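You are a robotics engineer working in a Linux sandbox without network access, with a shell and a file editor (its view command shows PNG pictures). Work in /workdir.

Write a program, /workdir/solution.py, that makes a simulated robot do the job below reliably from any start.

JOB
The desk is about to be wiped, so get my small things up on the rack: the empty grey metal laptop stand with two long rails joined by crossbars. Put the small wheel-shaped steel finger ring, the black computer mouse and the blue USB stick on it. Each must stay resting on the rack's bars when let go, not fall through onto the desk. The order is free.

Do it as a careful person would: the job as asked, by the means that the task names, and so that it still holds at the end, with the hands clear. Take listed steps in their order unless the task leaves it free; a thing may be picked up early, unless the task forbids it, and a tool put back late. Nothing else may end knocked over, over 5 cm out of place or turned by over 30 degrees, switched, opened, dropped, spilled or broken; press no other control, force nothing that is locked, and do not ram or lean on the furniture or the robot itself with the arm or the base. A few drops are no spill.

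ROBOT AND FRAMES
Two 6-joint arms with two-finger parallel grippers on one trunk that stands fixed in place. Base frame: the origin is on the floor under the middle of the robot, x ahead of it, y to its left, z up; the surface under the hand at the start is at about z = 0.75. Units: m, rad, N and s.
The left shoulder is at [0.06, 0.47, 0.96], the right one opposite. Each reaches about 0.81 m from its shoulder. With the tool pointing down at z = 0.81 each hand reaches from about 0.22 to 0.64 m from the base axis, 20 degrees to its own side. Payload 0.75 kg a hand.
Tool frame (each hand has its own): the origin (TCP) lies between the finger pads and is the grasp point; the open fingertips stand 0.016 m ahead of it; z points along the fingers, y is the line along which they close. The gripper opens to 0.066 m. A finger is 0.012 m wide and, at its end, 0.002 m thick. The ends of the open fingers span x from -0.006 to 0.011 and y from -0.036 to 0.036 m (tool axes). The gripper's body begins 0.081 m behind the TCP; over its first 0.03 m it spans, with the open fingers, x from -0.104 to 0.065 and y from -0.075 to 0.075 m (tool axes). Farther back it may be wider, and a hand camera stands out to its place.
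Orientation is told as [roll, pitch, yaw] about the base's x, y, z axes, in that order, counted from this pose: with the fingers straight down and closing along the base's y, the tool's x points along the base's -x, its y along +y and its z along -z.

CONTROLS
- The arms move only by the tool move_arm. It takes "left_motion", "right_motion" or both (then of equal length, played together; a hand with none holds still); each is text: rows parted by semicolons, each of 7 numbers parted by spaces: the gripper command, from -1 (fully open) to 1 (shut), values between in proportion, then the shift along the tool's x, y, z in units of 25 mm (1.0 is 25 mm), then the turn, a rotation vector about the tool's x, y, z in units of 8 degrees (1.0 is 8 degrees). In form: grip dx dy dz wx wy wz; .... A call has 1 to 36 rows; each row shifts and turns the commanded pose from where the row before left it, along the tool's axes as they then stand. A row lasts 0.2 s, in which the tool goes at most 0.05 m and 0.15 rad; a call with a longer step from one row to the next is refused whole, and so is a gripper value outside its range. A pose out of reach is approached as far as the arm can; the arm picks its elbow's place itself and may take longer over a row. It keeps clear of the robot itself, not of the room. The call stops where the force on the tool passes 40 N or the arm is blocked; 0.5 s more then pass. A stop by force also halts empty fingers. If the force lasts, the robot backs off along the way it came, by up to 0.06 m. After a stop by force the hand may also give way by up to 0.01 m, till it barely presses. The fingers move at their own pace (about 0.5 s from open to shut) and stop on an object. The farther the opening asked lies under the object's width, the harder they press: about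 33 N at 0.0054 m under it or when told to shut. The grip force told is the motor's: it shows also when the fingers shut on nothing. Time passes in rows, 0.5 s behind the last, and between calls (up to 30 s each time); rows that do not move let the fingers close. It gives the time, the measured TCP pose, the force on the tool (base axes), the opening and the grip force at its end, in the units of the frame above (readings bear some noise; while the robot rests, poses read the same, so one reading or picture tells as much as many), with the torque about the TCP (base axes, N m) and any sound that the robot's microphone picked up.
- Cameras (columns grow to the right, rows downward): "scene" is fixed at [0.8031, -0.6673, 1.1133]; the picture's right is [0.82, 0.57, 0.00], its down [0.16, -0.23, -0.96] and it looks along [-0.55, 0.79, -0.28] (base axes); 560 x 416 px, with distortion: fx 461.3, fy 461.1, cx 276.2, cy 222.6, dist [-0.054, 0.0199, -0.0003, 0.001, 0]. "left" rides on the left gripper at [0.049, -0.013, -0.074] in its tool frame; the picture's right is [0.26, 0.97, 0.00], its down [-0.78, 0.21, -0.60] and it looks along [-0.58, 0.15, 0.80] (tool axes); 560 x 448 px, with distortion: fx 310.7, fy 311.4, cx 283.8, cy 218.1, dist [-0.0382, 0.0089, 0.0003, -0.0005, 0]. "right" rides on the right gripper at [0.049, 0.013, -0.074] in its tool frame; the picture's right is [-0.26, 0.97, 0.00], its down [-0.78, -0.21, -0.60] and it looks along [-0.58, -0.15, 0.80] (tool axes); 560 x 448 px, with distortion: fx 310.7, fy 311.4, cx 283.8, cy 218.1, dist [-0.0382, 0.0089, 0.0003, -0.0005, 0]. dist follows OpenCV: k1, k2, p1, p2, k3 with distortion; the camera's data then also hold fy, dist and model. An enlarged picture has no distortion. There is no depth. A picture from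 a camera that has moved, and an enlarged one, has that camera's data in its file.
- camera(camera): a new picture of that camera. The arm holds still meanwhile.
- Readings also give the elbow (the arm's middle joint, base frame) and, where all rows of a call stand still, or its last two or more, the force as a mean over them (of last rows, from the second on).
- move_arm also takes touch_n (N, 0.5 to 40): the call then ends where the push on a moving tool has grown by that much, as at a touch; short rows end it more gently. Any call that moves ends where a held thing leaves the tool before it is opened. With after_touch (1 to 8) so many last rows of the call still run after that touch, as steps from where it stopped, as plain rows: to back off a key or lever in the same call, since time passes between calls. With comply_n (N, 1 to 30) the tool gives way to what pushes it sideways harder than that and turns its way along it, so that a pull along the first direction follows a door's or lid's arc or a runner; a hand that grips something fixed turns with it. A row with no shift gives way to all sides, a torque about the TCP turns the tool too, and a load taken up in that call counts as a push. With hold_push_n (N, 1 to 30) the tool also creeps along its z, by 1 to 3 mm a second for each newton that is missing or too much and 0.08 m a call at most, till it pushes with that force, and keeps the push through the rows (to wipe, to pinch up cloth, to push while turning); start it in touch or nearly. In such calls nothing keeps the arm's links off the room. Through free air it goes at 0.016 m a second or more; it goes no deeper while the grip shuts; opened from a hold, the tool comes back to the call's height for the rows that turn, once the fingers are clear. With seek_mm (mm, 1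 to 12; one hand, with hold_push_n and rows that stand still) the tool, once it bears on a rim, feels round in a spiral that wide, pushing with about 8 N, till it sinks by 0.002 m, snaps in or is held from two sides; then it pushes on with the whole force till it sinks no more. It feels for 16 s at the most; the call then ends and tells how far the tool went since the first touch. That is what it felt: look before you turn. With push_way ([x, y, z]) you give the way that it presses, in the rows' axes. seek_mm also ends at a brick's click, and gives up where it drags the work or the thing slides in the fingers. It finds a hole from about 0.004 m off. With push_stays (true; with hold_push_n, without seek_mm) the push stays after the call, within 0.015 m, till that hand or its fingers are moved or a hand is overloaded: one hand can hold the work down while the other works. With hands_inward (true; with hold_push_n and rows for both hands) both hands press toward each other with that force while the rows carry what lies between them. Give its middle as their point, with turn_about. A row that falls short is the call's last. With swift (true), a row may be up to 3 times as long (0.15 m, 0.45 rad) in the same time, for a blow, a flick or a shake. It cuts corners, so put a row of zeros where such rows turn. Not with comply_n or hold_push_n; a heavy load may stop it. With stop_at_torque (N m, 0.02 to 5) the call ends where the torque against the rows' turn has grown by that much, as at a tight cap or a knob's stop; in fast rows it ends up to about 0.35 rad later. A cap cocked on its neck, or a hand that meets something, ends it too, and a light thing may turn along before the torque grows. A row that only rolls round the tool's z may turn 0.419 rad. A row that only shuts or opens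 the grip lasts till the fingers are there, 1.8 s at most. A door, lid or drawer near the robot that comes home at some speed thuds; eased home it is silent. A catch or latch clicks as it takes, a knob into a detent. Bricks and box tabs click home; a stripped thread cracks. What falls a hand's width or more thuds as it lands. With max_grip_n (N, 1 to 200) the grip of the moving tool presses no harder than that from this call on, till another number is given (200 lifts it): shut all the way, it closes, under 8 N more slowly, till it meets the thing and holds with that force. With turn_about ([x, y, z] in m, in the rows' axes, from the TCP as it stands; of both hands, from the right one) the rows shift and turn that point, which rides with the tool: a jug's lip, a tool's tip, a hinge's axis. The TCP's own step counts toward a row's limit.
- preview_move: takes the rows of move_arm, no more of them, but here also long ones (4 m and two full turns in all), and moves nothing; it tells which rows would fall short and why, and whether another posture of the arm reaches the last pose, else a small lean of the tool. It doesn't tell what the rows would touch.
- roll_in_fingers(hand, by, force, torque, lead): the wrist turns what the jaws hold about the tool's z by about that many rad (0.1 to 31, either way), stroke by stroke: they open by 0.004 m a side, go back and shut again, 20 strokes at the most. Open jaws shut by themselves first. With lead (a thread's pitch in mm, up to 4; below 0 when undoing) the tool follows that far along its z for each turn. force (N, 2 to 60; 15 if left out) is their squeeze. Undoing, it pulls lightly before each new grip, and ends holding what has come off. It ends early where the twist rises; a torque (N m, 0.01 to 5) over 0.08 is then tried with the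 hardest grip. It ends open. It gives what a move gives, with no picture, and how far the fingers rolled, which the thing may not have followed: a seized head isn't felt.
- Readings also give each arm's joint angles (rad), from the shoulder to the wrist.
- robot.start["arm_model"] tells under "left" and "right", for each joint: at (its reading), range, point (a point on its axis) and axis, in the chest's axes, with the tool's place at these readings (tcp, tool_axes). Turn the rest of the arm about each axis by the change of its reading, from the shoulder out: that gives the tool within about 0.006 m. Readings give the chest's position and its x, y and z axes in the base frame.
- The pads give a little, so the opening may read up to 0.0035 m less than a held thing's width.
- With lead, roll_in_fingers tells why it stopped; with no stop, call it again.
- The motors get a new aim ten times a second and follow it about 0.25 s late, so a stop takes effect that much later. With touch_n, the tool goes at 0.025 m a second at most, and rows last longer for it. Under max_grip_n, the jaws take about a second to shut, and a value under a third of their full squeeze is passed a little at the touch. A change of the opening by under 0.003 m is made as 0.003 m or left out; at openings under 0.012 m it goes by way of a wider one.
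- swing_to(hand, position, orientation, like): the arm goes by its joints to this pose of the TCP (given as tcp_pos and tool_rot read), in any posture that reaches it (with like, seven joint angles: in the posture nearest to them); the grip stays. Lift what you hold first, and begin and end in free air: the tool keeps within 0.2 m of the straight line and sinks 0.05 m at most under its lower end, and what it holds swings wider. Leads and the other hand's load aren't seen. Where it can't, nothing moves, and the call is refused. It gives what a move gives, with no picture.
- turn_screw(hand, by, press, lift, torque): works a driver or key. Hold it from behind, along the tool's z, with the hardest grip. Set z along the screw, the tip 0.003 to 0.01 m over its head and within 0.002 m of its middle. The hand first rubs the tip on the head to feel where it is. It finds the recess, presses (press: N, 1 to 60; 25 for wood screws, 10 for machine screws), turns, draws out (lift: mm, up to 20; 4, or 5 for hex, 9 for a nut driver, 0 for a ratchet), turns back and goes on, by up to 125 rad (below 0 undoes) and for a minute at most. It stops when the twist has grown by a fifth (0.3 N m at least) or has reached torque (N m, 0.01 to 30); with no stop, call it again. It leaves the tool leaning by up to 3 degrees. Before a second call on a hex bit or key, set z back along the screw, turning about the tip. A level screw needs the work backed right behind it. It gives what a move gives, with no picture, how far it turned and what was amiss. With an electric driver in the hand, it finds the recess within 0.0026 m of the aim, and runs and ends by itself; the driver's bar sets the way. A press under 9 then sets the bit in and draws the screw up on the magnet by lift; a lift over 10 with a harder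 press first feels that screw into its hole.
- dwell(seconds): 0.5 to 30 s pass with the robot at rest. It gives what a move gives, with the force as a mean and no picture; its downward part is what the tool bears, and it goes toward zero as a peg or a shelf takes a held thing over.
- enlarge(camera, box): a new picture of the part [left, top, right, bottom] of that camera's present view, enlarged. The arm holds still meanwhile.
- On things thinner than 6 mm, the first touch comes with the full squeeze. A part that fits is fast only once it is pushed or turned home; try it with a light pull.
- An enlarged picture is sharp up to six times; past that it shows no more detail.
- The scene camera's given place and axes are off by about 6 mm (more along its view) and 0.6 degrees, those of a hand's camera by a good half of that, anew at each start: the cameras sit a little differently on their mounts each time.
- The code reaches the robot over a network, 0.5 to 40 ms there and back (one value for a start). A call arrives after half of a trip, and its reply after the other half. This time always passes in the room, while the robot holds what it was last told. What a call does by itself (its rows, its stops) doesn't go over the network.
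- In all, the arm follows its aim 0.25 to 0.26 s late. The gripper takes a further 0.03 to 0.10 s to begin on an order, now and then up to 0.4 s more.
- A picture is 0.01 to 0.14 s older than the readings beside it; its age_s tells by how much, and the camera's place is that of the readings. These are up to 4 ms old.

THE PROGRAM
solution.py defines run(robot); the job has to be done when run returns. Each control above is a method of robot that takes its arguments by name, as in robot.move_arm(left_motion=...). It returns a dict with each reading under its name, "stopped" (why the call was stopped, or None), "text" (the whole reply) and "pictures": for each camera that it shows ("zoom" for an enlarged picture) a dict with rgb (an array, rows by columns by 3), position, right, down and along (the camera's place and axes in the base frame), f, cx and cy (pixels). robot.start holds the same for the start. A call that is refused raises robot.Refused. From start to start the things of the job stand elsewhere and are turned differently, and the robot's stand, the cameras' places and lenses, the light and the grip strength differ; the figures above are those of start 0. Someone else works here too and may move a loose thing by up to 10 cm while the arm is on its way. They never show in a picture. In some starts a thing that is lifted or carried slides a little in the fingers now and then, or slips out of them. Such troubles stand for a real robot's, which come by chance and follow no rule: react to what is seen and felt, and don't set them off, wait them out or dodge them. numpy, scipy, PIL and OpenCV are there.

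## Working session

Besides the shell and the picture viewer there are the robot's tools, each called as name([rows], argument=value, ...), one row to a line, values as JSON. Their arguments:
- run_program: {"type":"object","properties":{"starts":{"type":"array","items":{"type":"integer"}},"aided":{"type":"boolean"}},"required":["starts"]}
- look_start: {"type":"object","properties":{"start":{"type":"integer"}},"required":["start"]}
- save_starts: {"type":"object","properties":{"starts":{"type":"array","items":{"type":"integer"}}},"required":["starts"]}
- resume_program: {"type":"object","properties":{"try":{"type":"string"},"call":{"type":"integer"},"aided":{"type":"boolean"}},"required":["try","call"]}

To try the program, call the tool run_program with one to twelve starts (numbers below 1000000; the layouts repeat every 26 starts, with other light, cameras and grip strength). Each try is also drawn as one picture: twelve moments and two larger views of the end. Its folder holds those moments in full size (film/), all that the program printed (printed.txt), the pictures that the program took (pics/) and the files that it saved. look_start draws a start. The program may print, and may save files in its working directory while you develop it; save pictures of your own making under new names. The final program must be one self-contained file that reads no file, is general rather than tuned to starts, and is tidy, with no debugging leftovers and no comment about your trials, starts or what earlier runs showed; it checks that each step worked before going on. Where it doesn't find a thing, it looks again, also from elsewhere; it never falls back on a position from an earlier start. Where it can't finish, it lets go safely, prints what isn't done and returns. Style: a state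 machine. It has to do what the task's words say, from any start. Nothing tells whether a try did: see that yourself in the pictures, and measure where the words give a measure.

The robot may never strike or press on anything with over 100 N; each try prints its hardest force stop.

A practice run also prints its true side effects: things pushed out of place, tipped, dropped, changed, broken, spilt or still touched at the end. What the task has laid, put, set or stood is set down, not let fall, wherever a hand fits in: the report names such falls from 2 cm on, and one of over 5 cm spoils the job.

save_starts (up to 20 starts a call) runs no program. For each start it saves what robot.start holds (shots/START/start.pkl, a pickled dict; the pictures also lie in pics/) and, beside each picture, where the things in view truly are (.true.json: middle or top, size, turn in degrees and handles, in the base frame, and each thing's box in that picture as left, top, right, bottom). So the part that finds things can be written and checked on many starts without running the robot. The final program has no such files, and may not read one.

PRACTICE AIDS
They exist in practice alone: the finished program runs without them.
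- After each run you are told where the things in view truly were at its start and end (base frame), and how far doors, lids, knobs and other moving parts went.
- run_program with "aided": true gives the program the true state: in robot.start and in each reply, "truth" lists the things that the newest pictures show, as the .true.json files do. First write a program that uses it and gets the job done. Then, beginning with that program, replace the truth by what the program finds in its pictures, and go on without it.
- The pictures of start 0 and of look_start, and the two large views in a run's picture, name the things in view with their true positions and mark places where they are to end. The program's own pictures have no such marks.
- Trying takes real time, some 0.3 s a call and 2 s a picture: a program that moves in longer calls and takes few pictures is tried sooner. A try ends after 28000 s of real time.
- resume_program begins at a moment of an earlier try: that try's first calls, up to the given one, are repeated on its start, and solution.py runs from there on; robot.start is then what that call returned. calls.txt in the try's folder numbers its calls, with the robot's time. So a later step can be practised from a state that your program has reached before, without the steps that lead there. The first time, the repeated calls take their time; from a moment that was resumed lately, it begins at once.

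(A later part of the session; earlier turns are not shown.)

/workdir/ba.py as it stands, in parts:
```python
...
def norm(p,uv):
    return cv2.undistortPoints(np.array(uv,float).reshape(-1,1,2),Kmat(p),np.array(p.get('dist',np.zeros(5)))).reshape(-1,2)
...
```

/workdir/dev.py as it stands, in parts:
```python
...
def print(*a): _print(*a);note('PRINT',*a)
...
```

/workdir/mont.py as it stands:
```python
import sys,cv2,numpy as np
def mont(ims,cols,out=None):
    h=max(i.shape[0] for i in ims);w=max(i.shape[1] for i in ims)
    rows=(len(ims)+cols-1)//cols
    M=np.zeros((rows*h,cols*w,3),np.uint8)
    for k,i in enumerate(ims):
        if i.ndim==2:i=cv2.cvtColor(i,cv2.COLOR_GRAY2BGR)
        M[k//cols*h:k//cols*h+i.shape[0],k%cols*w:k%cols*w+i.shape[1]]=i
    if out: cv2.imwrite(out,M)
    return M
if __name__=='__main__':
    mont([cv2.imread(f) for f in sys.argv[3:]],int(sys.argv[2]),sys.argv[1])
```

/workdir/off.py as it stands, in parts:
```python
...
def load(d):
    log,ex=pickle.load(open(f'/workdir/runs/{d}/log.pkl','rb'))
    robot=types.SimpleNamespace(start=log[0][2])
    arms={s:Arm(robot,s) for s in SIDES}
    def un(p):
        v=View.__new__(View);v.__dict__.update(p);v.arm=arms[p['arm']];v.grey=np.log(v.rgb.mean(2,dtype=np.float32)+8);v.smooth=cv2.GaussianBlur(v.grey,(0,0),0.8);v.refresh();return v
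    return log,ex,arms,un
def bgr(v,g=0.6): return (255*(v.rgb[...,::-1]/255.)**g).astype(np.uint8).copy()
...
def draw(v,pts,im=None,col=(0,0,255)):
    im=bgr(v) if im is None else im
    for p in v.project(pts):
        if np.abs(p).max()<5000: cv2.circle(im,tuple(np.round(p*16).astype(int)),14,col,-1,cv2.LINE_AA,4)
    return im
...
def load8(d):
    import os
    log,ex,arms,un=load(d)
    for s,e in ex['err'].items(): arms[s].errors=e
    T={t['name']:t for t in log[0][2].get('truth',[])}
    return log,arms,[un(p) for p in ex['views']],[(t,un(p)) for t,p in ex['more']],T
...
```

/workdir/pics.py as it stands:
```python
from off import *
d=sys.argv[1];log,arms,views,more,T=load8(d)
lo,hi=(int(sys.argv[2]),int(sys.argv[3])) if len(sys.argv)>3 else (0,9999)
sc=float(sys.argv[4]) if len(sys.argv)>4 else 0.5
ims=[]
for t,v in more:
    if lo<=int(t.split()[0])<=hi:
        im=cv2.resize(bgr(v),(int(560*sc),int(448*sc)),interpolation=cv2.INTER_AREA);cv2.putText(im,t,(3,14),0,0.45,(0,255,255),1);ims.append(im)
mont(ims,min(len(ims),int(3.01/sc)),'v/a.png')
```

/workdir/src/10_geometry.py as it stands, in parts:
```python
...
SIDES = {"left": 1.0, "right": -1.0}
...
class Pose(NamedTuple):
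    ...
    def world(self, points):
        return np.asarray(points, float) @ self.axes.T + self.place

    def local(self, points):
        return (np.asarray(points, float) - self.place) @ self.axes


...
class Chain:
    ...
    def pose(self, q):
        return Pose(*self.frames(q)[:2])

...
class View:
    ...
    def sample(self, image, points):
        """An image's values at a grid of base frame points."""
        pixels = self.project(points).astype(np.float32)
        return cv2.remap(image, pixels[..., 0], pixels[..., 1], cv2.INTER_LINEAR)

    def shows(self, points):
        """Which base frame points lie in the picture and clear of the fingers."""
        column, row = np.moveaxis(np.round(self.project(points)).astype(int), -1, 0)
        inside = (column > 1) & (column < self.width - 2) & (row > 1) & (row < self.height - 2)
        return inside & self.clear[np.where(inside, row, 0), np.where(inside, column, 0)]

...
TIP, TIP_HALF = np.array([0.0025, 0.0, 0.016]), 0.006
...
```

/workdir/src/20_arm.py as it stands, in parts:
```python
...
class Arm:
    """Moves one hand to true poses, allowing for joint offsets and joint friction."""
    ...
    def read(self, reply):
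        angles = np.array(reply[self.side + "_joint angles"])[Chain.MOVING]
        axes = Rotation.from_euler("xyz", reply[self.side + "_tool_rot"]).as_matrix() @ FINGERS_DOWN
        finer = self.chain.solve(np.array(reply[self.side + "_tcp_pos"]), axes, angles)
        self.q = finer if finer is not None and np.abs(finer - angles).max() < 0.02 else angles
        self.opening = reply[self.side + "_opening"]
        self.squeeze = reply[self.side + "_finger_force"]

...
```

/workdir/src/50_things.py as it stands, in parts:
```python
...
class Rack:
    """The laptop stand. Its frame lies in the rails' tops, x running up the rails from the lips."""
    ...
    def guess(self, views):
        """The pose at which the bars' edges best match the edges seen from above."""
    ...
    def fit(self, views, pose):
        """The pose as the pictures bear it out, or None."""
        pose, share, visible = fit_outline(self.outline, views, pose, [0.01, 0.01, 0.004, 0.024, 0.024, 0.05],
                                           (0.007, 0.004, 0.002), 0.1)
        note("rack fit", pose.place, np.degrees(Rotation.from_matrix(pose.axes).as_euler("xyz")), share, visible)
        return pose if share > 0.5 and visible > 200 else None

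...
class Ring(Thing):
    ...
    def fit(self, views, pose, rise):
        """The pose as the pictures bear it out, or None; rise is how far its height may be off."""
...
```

```bash
cd /workdir && cat > trace.py <<'E'
from off import *
d=sys.argv[1];lo,hi=map(int,sys.argv[2:4]);side=sys.argv[4]
log,arms,views,more,T=load8(d);a=arms[side]
import io,contextlib
with contextlib.redirect_stdout(io.StringIO()):
    rack=Rack();rack.pose=rack.fit(views[:20],rack.guess(views[:20]))
for i in range(lo,hi+1):
    n,kw,r=log[i]
    if side+'_tcp_pos' not in r: continue
    a.read(r);p=a.pose
    tips=rack.pose.local(p.world([TIP+[0,s*a.opening/2,0] for s in(-1,1)]))*1000
    tr={t['name']:t for t in r.get('truth',[])}
    print(i,n,f"{r['time_s']:.1f}",'tips',tips.round(1).tolist(),'open',a.opening,'F',r.get(side+'_wrist_force'),r.get('stopped') or '',*[(k.split()[-1],tr[k]['centre'],tr[k]['yaw'],tr[k]['tilt']) for k in tr if k.split()[-1] in sys.argv[5:] and n=='camera'])
E
python trace.py 015_start15 146 158 right stand stick; python trace.py 015_start18 148 160 right stand stick
```

```text
147 move_arm 193.2 tips [[-48.6, -79.2, 10.5], [-48.7, -61.9, 10.5]] open 0.0173 F [-4.3, -10.6, 4.5] 
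148 move_arm 194.3 tips [[-49.6, -80.3, 7.6], [-49.6, -63.0, 7.6]] open 0.0173 F [-4.3, -8.9, 2.2] 
149 move_arm 195.6 tips [[-52.0, -82.4, 0.8], [-51.9, -65.1, 0.7]] open 0.0173 F [-2.5, -2.2, 9.5] 
150 dwell 196.6 tips [[-51.9, -82.3, 0.8], [-51.8, -65.0, 0.7]] open 0.0173 F [-1.2, -2.0, 10.3] 
152 move_arm 198.0 tips [[-51.4, -90.0, 0.7], [-51.2, -58.5, 0.5]] open 0.0315 F [1.3, 2.7, 13.2] 
153 move_arm 199.9 tips [[-49.7, -90.2, 36.1], [-49.8, -58.1, 35.9]] open 0.0321 F [1.1, -0.5, -8.9] 
154 move_arm 201.2 tips [[-49.6, -107.3, 37.3], [-49.7, -41.4, 36.8]] open 0.0659 F [0.8, -2.1, -8.9] 
155 move_arm 203.2 tips [[-28.4, -105.7, 107.5], [-23.4, -40.0, 108.0]] open 0.0659 F [-13.4, -15.0, -1.4] 
156 dwell 204.2 tips [[-28.2, -105.8, 107.4], [-23.1, -40.1, 107.9]] open 0.0659 F [-8.6, -7.8, 1.3] 
149 move_arm 202.3 tips [[-40.5, -81.3, 11.9], [-40.5, -64.2, 11.8]] open 0.0171 F [-0.1, 2.7, 5.0] 
150 move_arm 203.5 tips [[-40.5, -80.6, 10.4], [-40.5, -63.5, 10.4]] open 0.0171 F [1.4, 3.7, 5.0] 
151 move_arm 204.8 tips [[-40.9, -81.8, 4.2], [-40.8, -64.7, 4.1]] open 0.0171 F [-5.8, -7.8, 7.4] 
152 dwell 205.9 tips [[-40.5, -81.6, 4.2], [-40.5, -64.5, 4.1]] open 0.0171 F [-4.9, -7.2, 8.8] 
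154 move_arm 207.3 tips [[-39.7, -87.9, 3.3], [-39.7, -56.4, 3.4]] open 0.0315 F [2.9, 8.5, 8.2] 
155 move_arm 209.2 tips [[-37.3, -89.5, 39.7], [-37.4, -57.4, 39.5]] open 0.0321 F [-1.5, -2.7, -9.0] 
156 move_arm 210.5 tips [[-34.3, -89.7, 80.1], [-34.0, -57.6, 80.0]] open 0.0321 F [1.8, 2.6, -6.9] 
157 move_arm 214.2 tips [[-100.4, -483.6, 217.9], [-100.4, -451.5, 218.5]] open 0.0321 F [11.5, 6.1, 1.7] 
158 move_arm 215.4 tips [[-100.7, -483.7, 217.7], [-100.6, -451.6, 218.4]] open 0.0321 F [11.0, 5.1, 1.7] 
159 move_arm 218.7 tips [[-101.4, -483.9, 217.7], [-101.3, -451.8, 218.3]] open 0.0321 F [10.0, 3.8, 0.3] 
160 dwell 219.8 tips [[-101.6, -483.9, 217.6], [-101.5, -451.8, 218.2]] open 0.0321 F [9.6, 3.5, 0.2] 
```

```bash
cd /workdir && cat > moves.py <<'E'
import pickle,glob,sys,numpy as np
for d in sorted(glob.glob(f'/workdir/runs/{sys.argv[1]}_start*')):
    log,_=pickle.load(open(d+'/log.pkl','rb'))
    last={}
    for i,(n,kw,r) in enumerate(log):
        if n not in('camera','start'): continue
        for t in r.get('truth',[]):
            k=t['name']
            if k.split()[-1] not in('ring','stick','mouse','stand') : continue
            if k in last and np.linalg.norm(np.array(t['centre'])-last[k][1]['centre'])>0.004 and t['centre'][2]<0.78 and last[k][1]['centre'][2]<0.78 and t['foot_top_z'][0]<0.756:
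                print(d.split('/')[-1],k,last[k][0],last[k][1]['centre'],last[k][1]['yaw'],'->',i,t['centre'],t['yaw'],t['tilt'])
            last[k]=(i,t)
E
python moves.py 015; sed -n '/PRINT APPROACH/,/-- VERIFY/p' runs/015_start12/notes.txt | grep -v "settle " | cut -c1-130; python pics.py 015_start12 165 200 0.5
```

```text
015_start11 steel finger ring 171 [0.309, 0.161, 0.754] 169.0 -> 176 [0.268, 0.093, 0.754] 178.0 0
015_start12 usb stick 123 [0.303, -0.242, 0.754] 96.0 -> 128 [0.245, -0.211, 0.754] 97.0 0
015_start13 usb stick 131 [0.302, -0.307, 0.754] 74.0 -> 137 [0.377, -0.263, 0.754] 77.0 0
015_start13 usb stick 192 [0.377, -0.263, 0.754] 77.0 -> 202 [0.371, -0.262, 0.754] 77.0 0
015_start15 laptop stand 151 [0.35, -0.017, 0.766] -85.0 -> 157 [0.353, -0.013, 0.766] -87.0 2
015_start18 steel finger ring 287 [0.437, 0.297, 0.754] -109.0 -> 294 [0.44, 0.303, 0.754] -105.0 1
[129] PRINT APPROACH: the USB stick is not where it was
[129] -- LET_GO
[131] -- CHOOSE
[131] -- FIND
[131] guess [ 0.3032 -0.2426  0.7495] 96.2541
[140] guess [ 0.2589 -0.2178  0.778 ] -84.8073
[173] guess [ 0.2437 -0.2113  0.76  ] 96.3153
[182] stick fit [ 0.2457 -0.2184  0.7542] 0.0699
[182] on rack [-136.0502 -239.5657   -8.9266] [97.3319  3.5665] -1.0
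[182] plan USB stick right 50.2 goal [-0.045  -0.0724  0.    ] 180 pick rpy [  0. -10. -83.]
[182] -- APPROACH
[187] stick fit [ 0.2457 -0.2198  0.7542] 0.0
[188]    settled [-0.2966 -0.7021  0.6497]
[191] stick fit [ 0.2458 -0.2201  0.7542] 0.0
[191] -- GRASP
[192]    settled [0.0893 0.6745 0.5555]
[195]    settled [-0.6378 -0.546   1.7718]
[197] closed 0.0172 12.5 [-0.1365 -1.3682  0.3698]
[199] -- CARRY
[199] height 0.793
[205] carried 0.0172 12.7
[205] rack check [ 0.0275 -0.1214 -0.4442] 1.0 16
[205] -- SET_DOWN
[207]    above [-0.2714 -0.7146  6.8486]
[208]    down [-0.4946 -1.0802  0.6318]
[212] -- VERIFY
```

View /workdir/v/a.png

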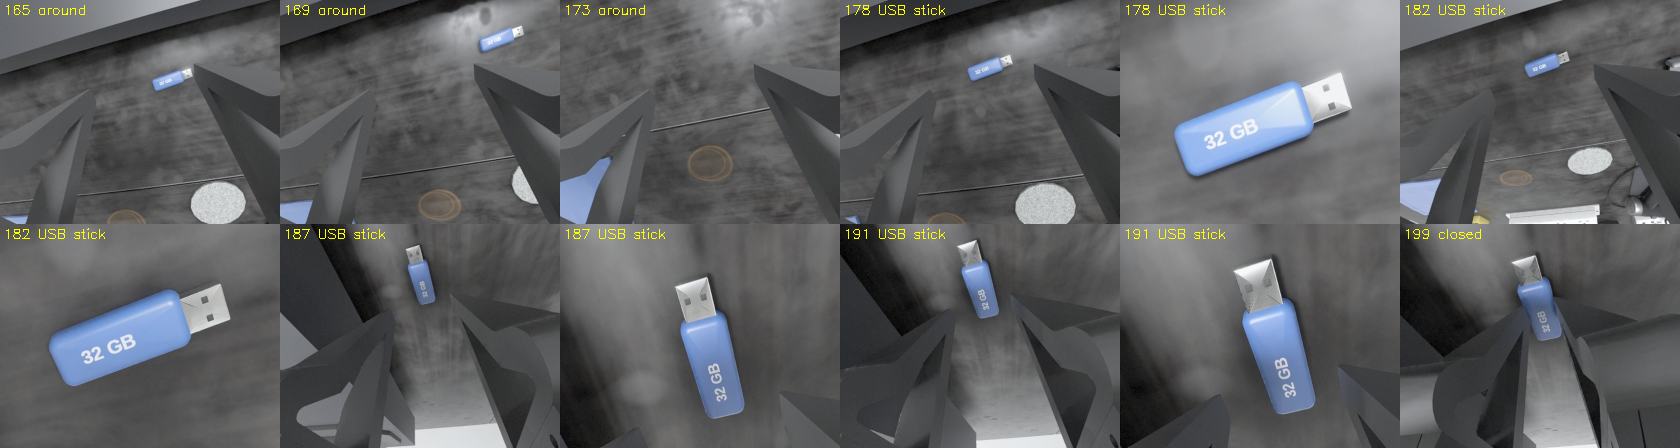

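```bash
cd /workdir && cat > t.py <<'E'
from off import *
ims=[]
for d in ('015_start12','015_start16','015_start11'):
    log,arms,views,more,T=load8(d)
    for i in (6,7,17):
        v=views[i];im=bgr(v,0.5)
        for x,z,c in ((0.195,0.75,(0,0,255)),(0.195,0.84,(0,255,0)),(0.17,0.75,(255,0,0))):
            draw(v,np.array([[x,y,z] for y in np.arange(-0.6,0.6,0.01)]),im,c)
        ims.append(cv2.resize(im,(420,336)))
mont(ims,3,'v/a.png')
E
python t.py
```

```text
(no output)
```

View /workdir/v/a.png

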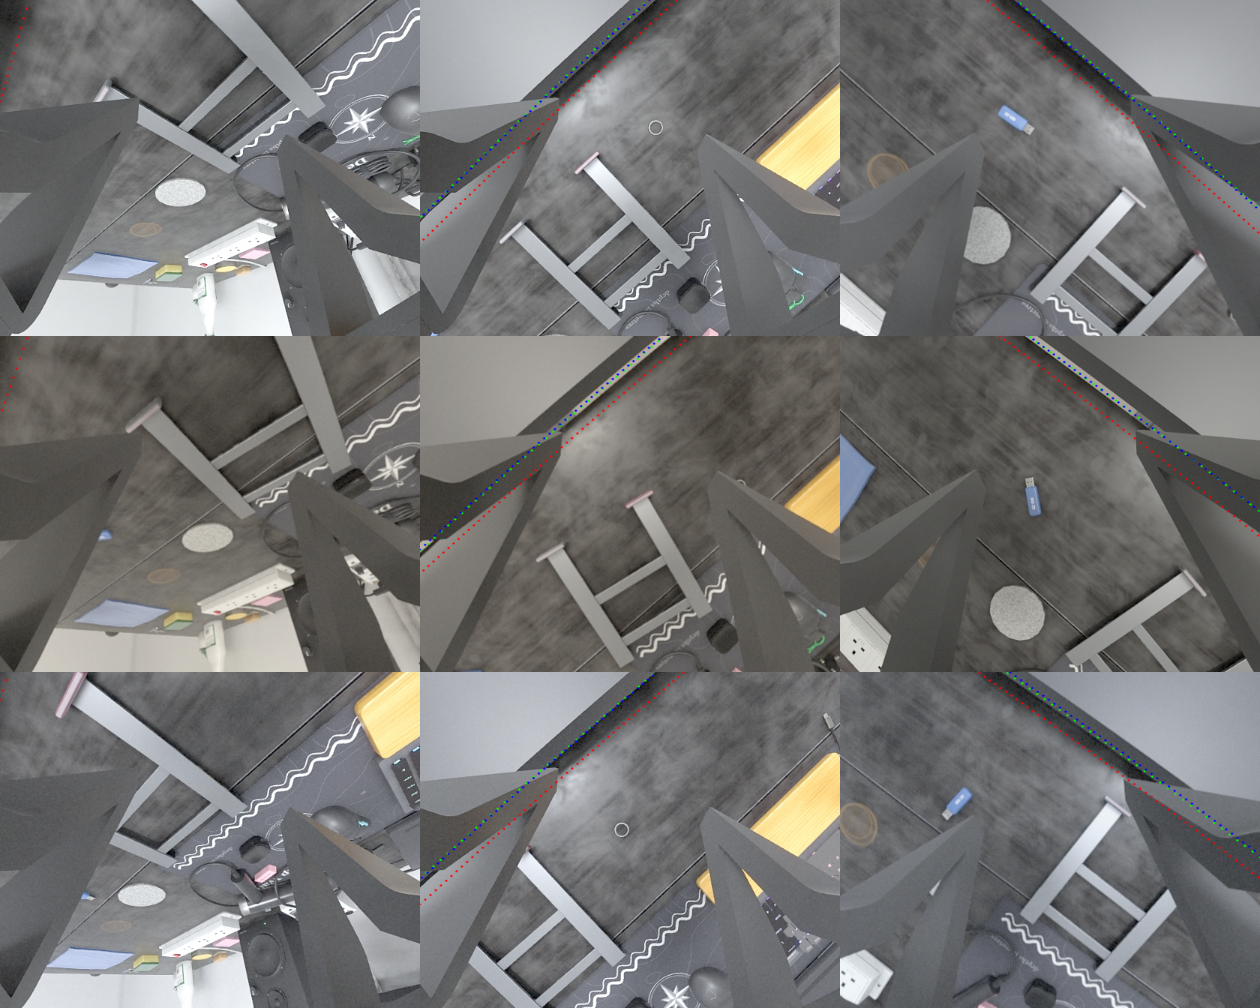

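```bash
cd /workdir && cat > t.py <<'E'
from off import *
for d in ('015_start12','015_start11','015_start16'):
    log,arms,views,more,T=load8(d)
    vs=views+[v for t,v in more if v.focal[0]<330]
    res=[]
    xs=np.arange(0.10,0.21,0.002);zs=np.arange(0.75,0.86,0.002)
    X,Z=np.meshgrid(xs,zs,indexing='ij');tot=np.zeros(X.shape);cnt=np.zeros(X.shape)
    for v in vs:
        for y in np.arange(-0.4,0.4,0.03):
            P=np.stack([X,np.full_like(X,y),Z],-1)
            ok=v.shows(P)&v.shows(P-[0.004,0,0])
            if ok.any():
                g=v.sample(v.smooth,P-[0.002,0,0])-v.sample(v.smooth,P+[0.002,0,0]);tot+=ok*np.tanh(g/0.3);cnt+=ok
    S=tot/(cnt+5);i,j=np.unravel_index(S.argmax(),S.shape);print(d,xs[i],zs[j],S.max(),cnt[i,j])
E
python t.py
```

```text
015_start12 0.17800000000000007 0.8340000000000001 0.825755248575107 41.0
015_start11 0.18000000000000008 0.8380000000000001 0.7829614082972208 31.0
015_start16 0.17600000000000007 0.752 0.8449937239862405 73.0
```

```bash
cd /workdir && cat > slides.py <<'E'
from off import *
import os
for d in sorted(glob.glob(f'/workdir/runs/{sys.argv[1]}_start*')):
    log,ex=pickle.load(open(d+'/log.pkl','rb'))
    robot=types.SimpleNamespace(start=log[0][2]);arms={s:Arm(robot,s) for s in SIDES}
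    for s,e in ex['err'].items(): arms[s].errors=e
    out=[];ref=None
    for tag,p in ex['more']:
        i,k=tag.split(' ',1);i=int(i)
        if k not in('closed','lifted','carried','down'): continue
        a=arms[p['arm']];hand=a.chain.pose(p['q']+a.errors[:6])
        ts=[t for t in log[i][2].get('truth',[]) if t['name'] in('steel finger ring','usb stick','computer mouse') and np.linalg.norm(t['centre']-hand.place)<0.05]
        if not ts: out.append(k+'?');continue
        t=min(ts,key=lambda t:np.linalg.norm(t['centre']-hand.place));loc=hand.local(t['centre'])*1000
        if k=='closed' or ref is None: ref=loc;out.append('\n  '+t['name'].split()[-1])
        out.append(f"{(loc-ref).round().astype(int).tolist()}{t['tilt']}°")
    print(os.path.basename(d),*out)
E
python slides.py 015
```

```text
015_start11 
  mouse [0, 0, 0]0° [0, 1, 0]0° [0, 2, 1]4° [0, 1, 2]4° 
  stick [0, 0, 0]0° [0, 0, 0]0° [-1, 2, -1]4° [-1, 2, -1]3° 
  ring [0, 0, 0]0° [0, 0, 1]1° [0, 0, 0]4° [0, 0, 0]5°
015_start12 
  mouse [0, 0, 0]0° [0, 0, -1]0° [0, -3, 0]3° [0, -2, 1]3° 
  stick [0, 0, 0]0° [0, 0, -1]0° [1, 3, -1]4° [1, 3, -1]3° 
  ring [0, 0, 0]1° [0, 0, -1]1° [0, 0, 0]4° [-1, 0, 0]4°
015_start13 
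  mouse [0, 0, 0]1° [0, -1, 1]3° [0, -3, 3]3° [0, -2, 2]4° 
  stick [0, 0, 0]0° [0, 0, 0]1° [4, -10, -1]4° [4, -11, -1]4° 
  ring [0, 0, 0]0° [1, 0, 0]1° [0, -1, 0]4° [-1, 0, 0]4°
015_start15 
  mouse [0, 0, 0]0° [0, 1, 0]1° [0, -3, 0]4° [0, -3, 0]4° 
  stick [0, 0, 0]0° [0, 0, 0]0° [0, -2, 0]4° [0, -2, 0]3° 
  ring [0, 0, 0]0° [0, 0, 0]1° [-1, 0, 0]4° [-2, 0, -1]5°
015_start16 
  mouse [0, 0, 0]0° [0, 0, -1]1° [1, 0, 1]3° [1, 1, 0]4° 
  stick [0, 0, 0]0° [0, 1, 0]1° [3, 8, 0]4° [3, 7, 1]4° 
  ring [0, 0, 0]0° [0, 0, 0]1° [0, 1, 1]6° [-1, 0, 1]4°
015_start17 
  mouse [0, 0, 0]0° [-1, 1, -1]1° [-1, 2, 0]4° [-1, 2, 0]4° 
  stick [0, 0, 0]0° [0, 0, 0]1° [0, 2, -1]4° [0, 2, -1]3° 
  ring [0, 0, 0]0° [0, 1, 1]0° [0, 1, 0]4° [1, 1, 0]3°
015_start18 
  mouse [0, 0, 0]0° [0, 0, -1]0° [0, -3, -1]3° [0, -3, -1]4° 
  stick [0, 0, 0]0° [0, 1, 0]0° [5, -6, 0]5° [5, -7, 0]4° 
  ring [0, 0, 0]0° [1, 0, 0]0° [0, 1, -1]5° [0, 0, 0]4° 
  ring [0, 0, 0]1° [0, -1, 0]1° [1, 3, 0]5° [1, 3, -1]5°
015_start20 
  mouse [0, 0, 0]0° [0, 0, 0]1° [0, 2, 0]3° [-1, 2, -1]4° 
  stick [0, 0, 0]0° [0, 1, 0]1° [-1, 0, 1]4° [0, 0, 1]3° 
  ring [0, 0, 0]0° [0, -1, 0]0° [1, 0, 1]4° [0, 0, 0]5°
```

```bash
cd /workdir && sed -n '/PRINT APPROACH/,/-- VERIFY/p' runs/015_start13/notes.txt | cut -c1-130 | tail -28; sed -n '/PRINT CARRY/,$p' runs/015_start18/notes.txt | cut -c1-130 | sed -n '1,40p'; python trace.py 015_start13 190 203 right stick | cut -c1-200
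```

```text
[140] -- CHOOSE
[140] -- FIND
[140] guess [ 0.3098 -0.3046  0.7497] 73.6305
[173] guess [ 0.3851 -0.2611  0.751 ] 76.7193
[182] stick fit [ 0.3836 -0.2679  0.7528] 0.077
[182] on rack [  50.4093 -177.4353  -21.019 ] [82.7284  3.0854] -1.0
[182] plan USB stick right 0.8 goal [-0.045  -0.0724  0.    ] 0 pick rpy [ 0.  0. 77.]
[182] -- APPROACH
[187] stick fit [ 0.383  -0.2673  0.7528] 0.0
[188]    settle [-2.257  -1.4432 -0.8565]
[189]    settle [-0.6326 -0.7275 -1.7067]
[190]    settled [-1.1242  1.4619  0.6039]
[193] stick fit [ 0.3834 -0.2672  0.7528] 0.0
[193] -- GRASP
[194]    settle [ 3.0498 -0.3643  1.6729]
[195]    settled [-0.1855 -0.1755 -0.4795]
[196]    settle [-2.1531  0.5017 -0.7139]
[197]    settle [-1.8722  0.5337 -0.7659]
[198]    settled [-1.5842  0.3211 -0.8666]
[200] closed 0.0174 15.2 [-5.1478  1.4567 -0.8608]
[202] -- CARRY
[202] height 0.793
[208] carried 0.0172 15.3
[208] rack check [-0.4324  0.5555 -0.7973] 1.0 35
[208] -- SET_DOWN
[210]    above [-0.9099 -0.8706  7.0118]
[211]    down [3.1904 3.5097 0.039 ]
[215] -- VERIFY
[196] PRINT CARRY: the rack is not where it was
[196] -- PUT_BACK
[196] height 0.793
[202]    above [ 1.4121 -0.3866  7.768 ]
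[203]    down [-0.3937  0.5231 -0.09  ]
[205] -- CHOOSE
[205] -- FIND_RACK
[269] rack fit [0.4092 0.0905 0.7677] [-0.2596 -3.3521 -0.7844] 0.7233 2183
[269] -- CHOOSE
[269] -- FIND
[269] guess [0.4455 0.2975 0.7496] 0.0506
[279] ring fit [0.4452 0.2979 0.7495] 1.6711 0.9323 192
[279] on rack [ 32.0477 207.9633 -19.1702] [0.8586 5.0183] -1.0
[279] plan ring left 0.1 goal [-0.06    0.0724  0.    ] 30 pick rpy [ -1.   1. -30.]
[279] -- APPROACH
[284] ring fit [0.4454 0.2978 0.7495] 1.6715 1.0 96
[285]    settle [-0.382   0.3045  0.3211]
[285]    settled [-0.382   0.3045  0.3211]
[288] ring fit [0.4454 0.2981 0.7495] 1.6717 1.0 96
[288] -- GRASP
[289]    settle [-0.6887 -0.3183  0.509 ]
[289]    settled [-0.6887 -0.3183  0.509 ]
[290]    settle [-0.5154  0.7549 -0.4223]
[290]    settled [-0.5154  0.7549 -0.4223]
[292] closed 0.0207 12.7 [ 1.9156  5.2617 -0.8167]
[294] -- CARRY
[294] height 0.793
[300] carried 0.0207 12.9
[300] rack check [-0.1955  0.5433 -0.1174] 0.9318 44
[300] -- SET_DOWN
[302]    above [-0.3973 -0.3306  6.2633]
[303]    down [-0.2349 -0.6591 -0.5746]
[307] -- VERIFY
[307] guess [0.3504 0.1627 0.7633] 29.0557
[316] ring fit [0.3499 0.1633 0.7632] 3.512 0.8125 192
[316] on rack [-60.4051  71.9822  -0.6435] [29.8144  0.4526] 0.0105
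[316] rack check [-0.1615  0.1504 -0.4378] 0.9547 243
[316] -- CHOOSE
[316] -- INSPECT
[316] guess [0.4463 0.0887 0.7677] -1.4755
190 move_arm 245.5 tips [[68.4, -181.0, 5.2], [30.8, -176.0, 7.1]] open 0.038 F [8.8, 6.7, -6.1] 
191 dwell 246.5 tips [[68.5, -181.0, 5.4], [30.9, -176.0, 7.3]] open 0.038 F [7.9, 6.0, -6.0] 
194 move_arm 247.9 tips [[72.6, -182.2, -8.8], [34.9, -177.3, -7.2]] open 0.038 F [-7.4, -4.8, 4.1] 
195 move_arm 249.0 tips [[68.9, -182.3, -11.1], [31.3, -177.4, -8.9]] open 0.038 F [-9.8, -6.3, 3.9] 
196 move_arm 250.3 tips [[66.4, -181.9, -21.2], [28.8, -177.0, -19.0]] open 0.038 F [2.7, 1.0, 7.2] 
197 move_arm 251.4 tips [[67.0, -181.9, -21.2], [28.8, -177.1, -19.1]] open 0.0385 F [-8.9, -4.8, 8.2] 
198 move_arm 252.5 tips [[67.4, -182.1, -21.2], [29.1, -177.2, -19.3]] open 0.0387 F [-3.8, -0.4, 11.3] 
199 move_arm 257.0 tips [[53.2, -180.1, -20.5], [35.9, -178.0, -19.6]] open 0.0174 F [-5.8, 1.6, 15.3] 
200 dwell 258.2 tips [[53.2, -180.1, -20.5], [35.9, -178.0, -19.6]] open 0.0174 F [-6.9, 1.0, 16.1] 
201 dwell 259.2 tips [[53.2, -180.1, -20.5], [35.9, -178.0, -19.6]] open 0.0174 F [-6.4, 0.5, 15.2] 
203 move_arm 261.0 tips [[69.3, -183.2, 22.7], [52.3, -180.9, 23.5]] open 0.0172 F [-0.8, -0.2, -10.5] 
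```

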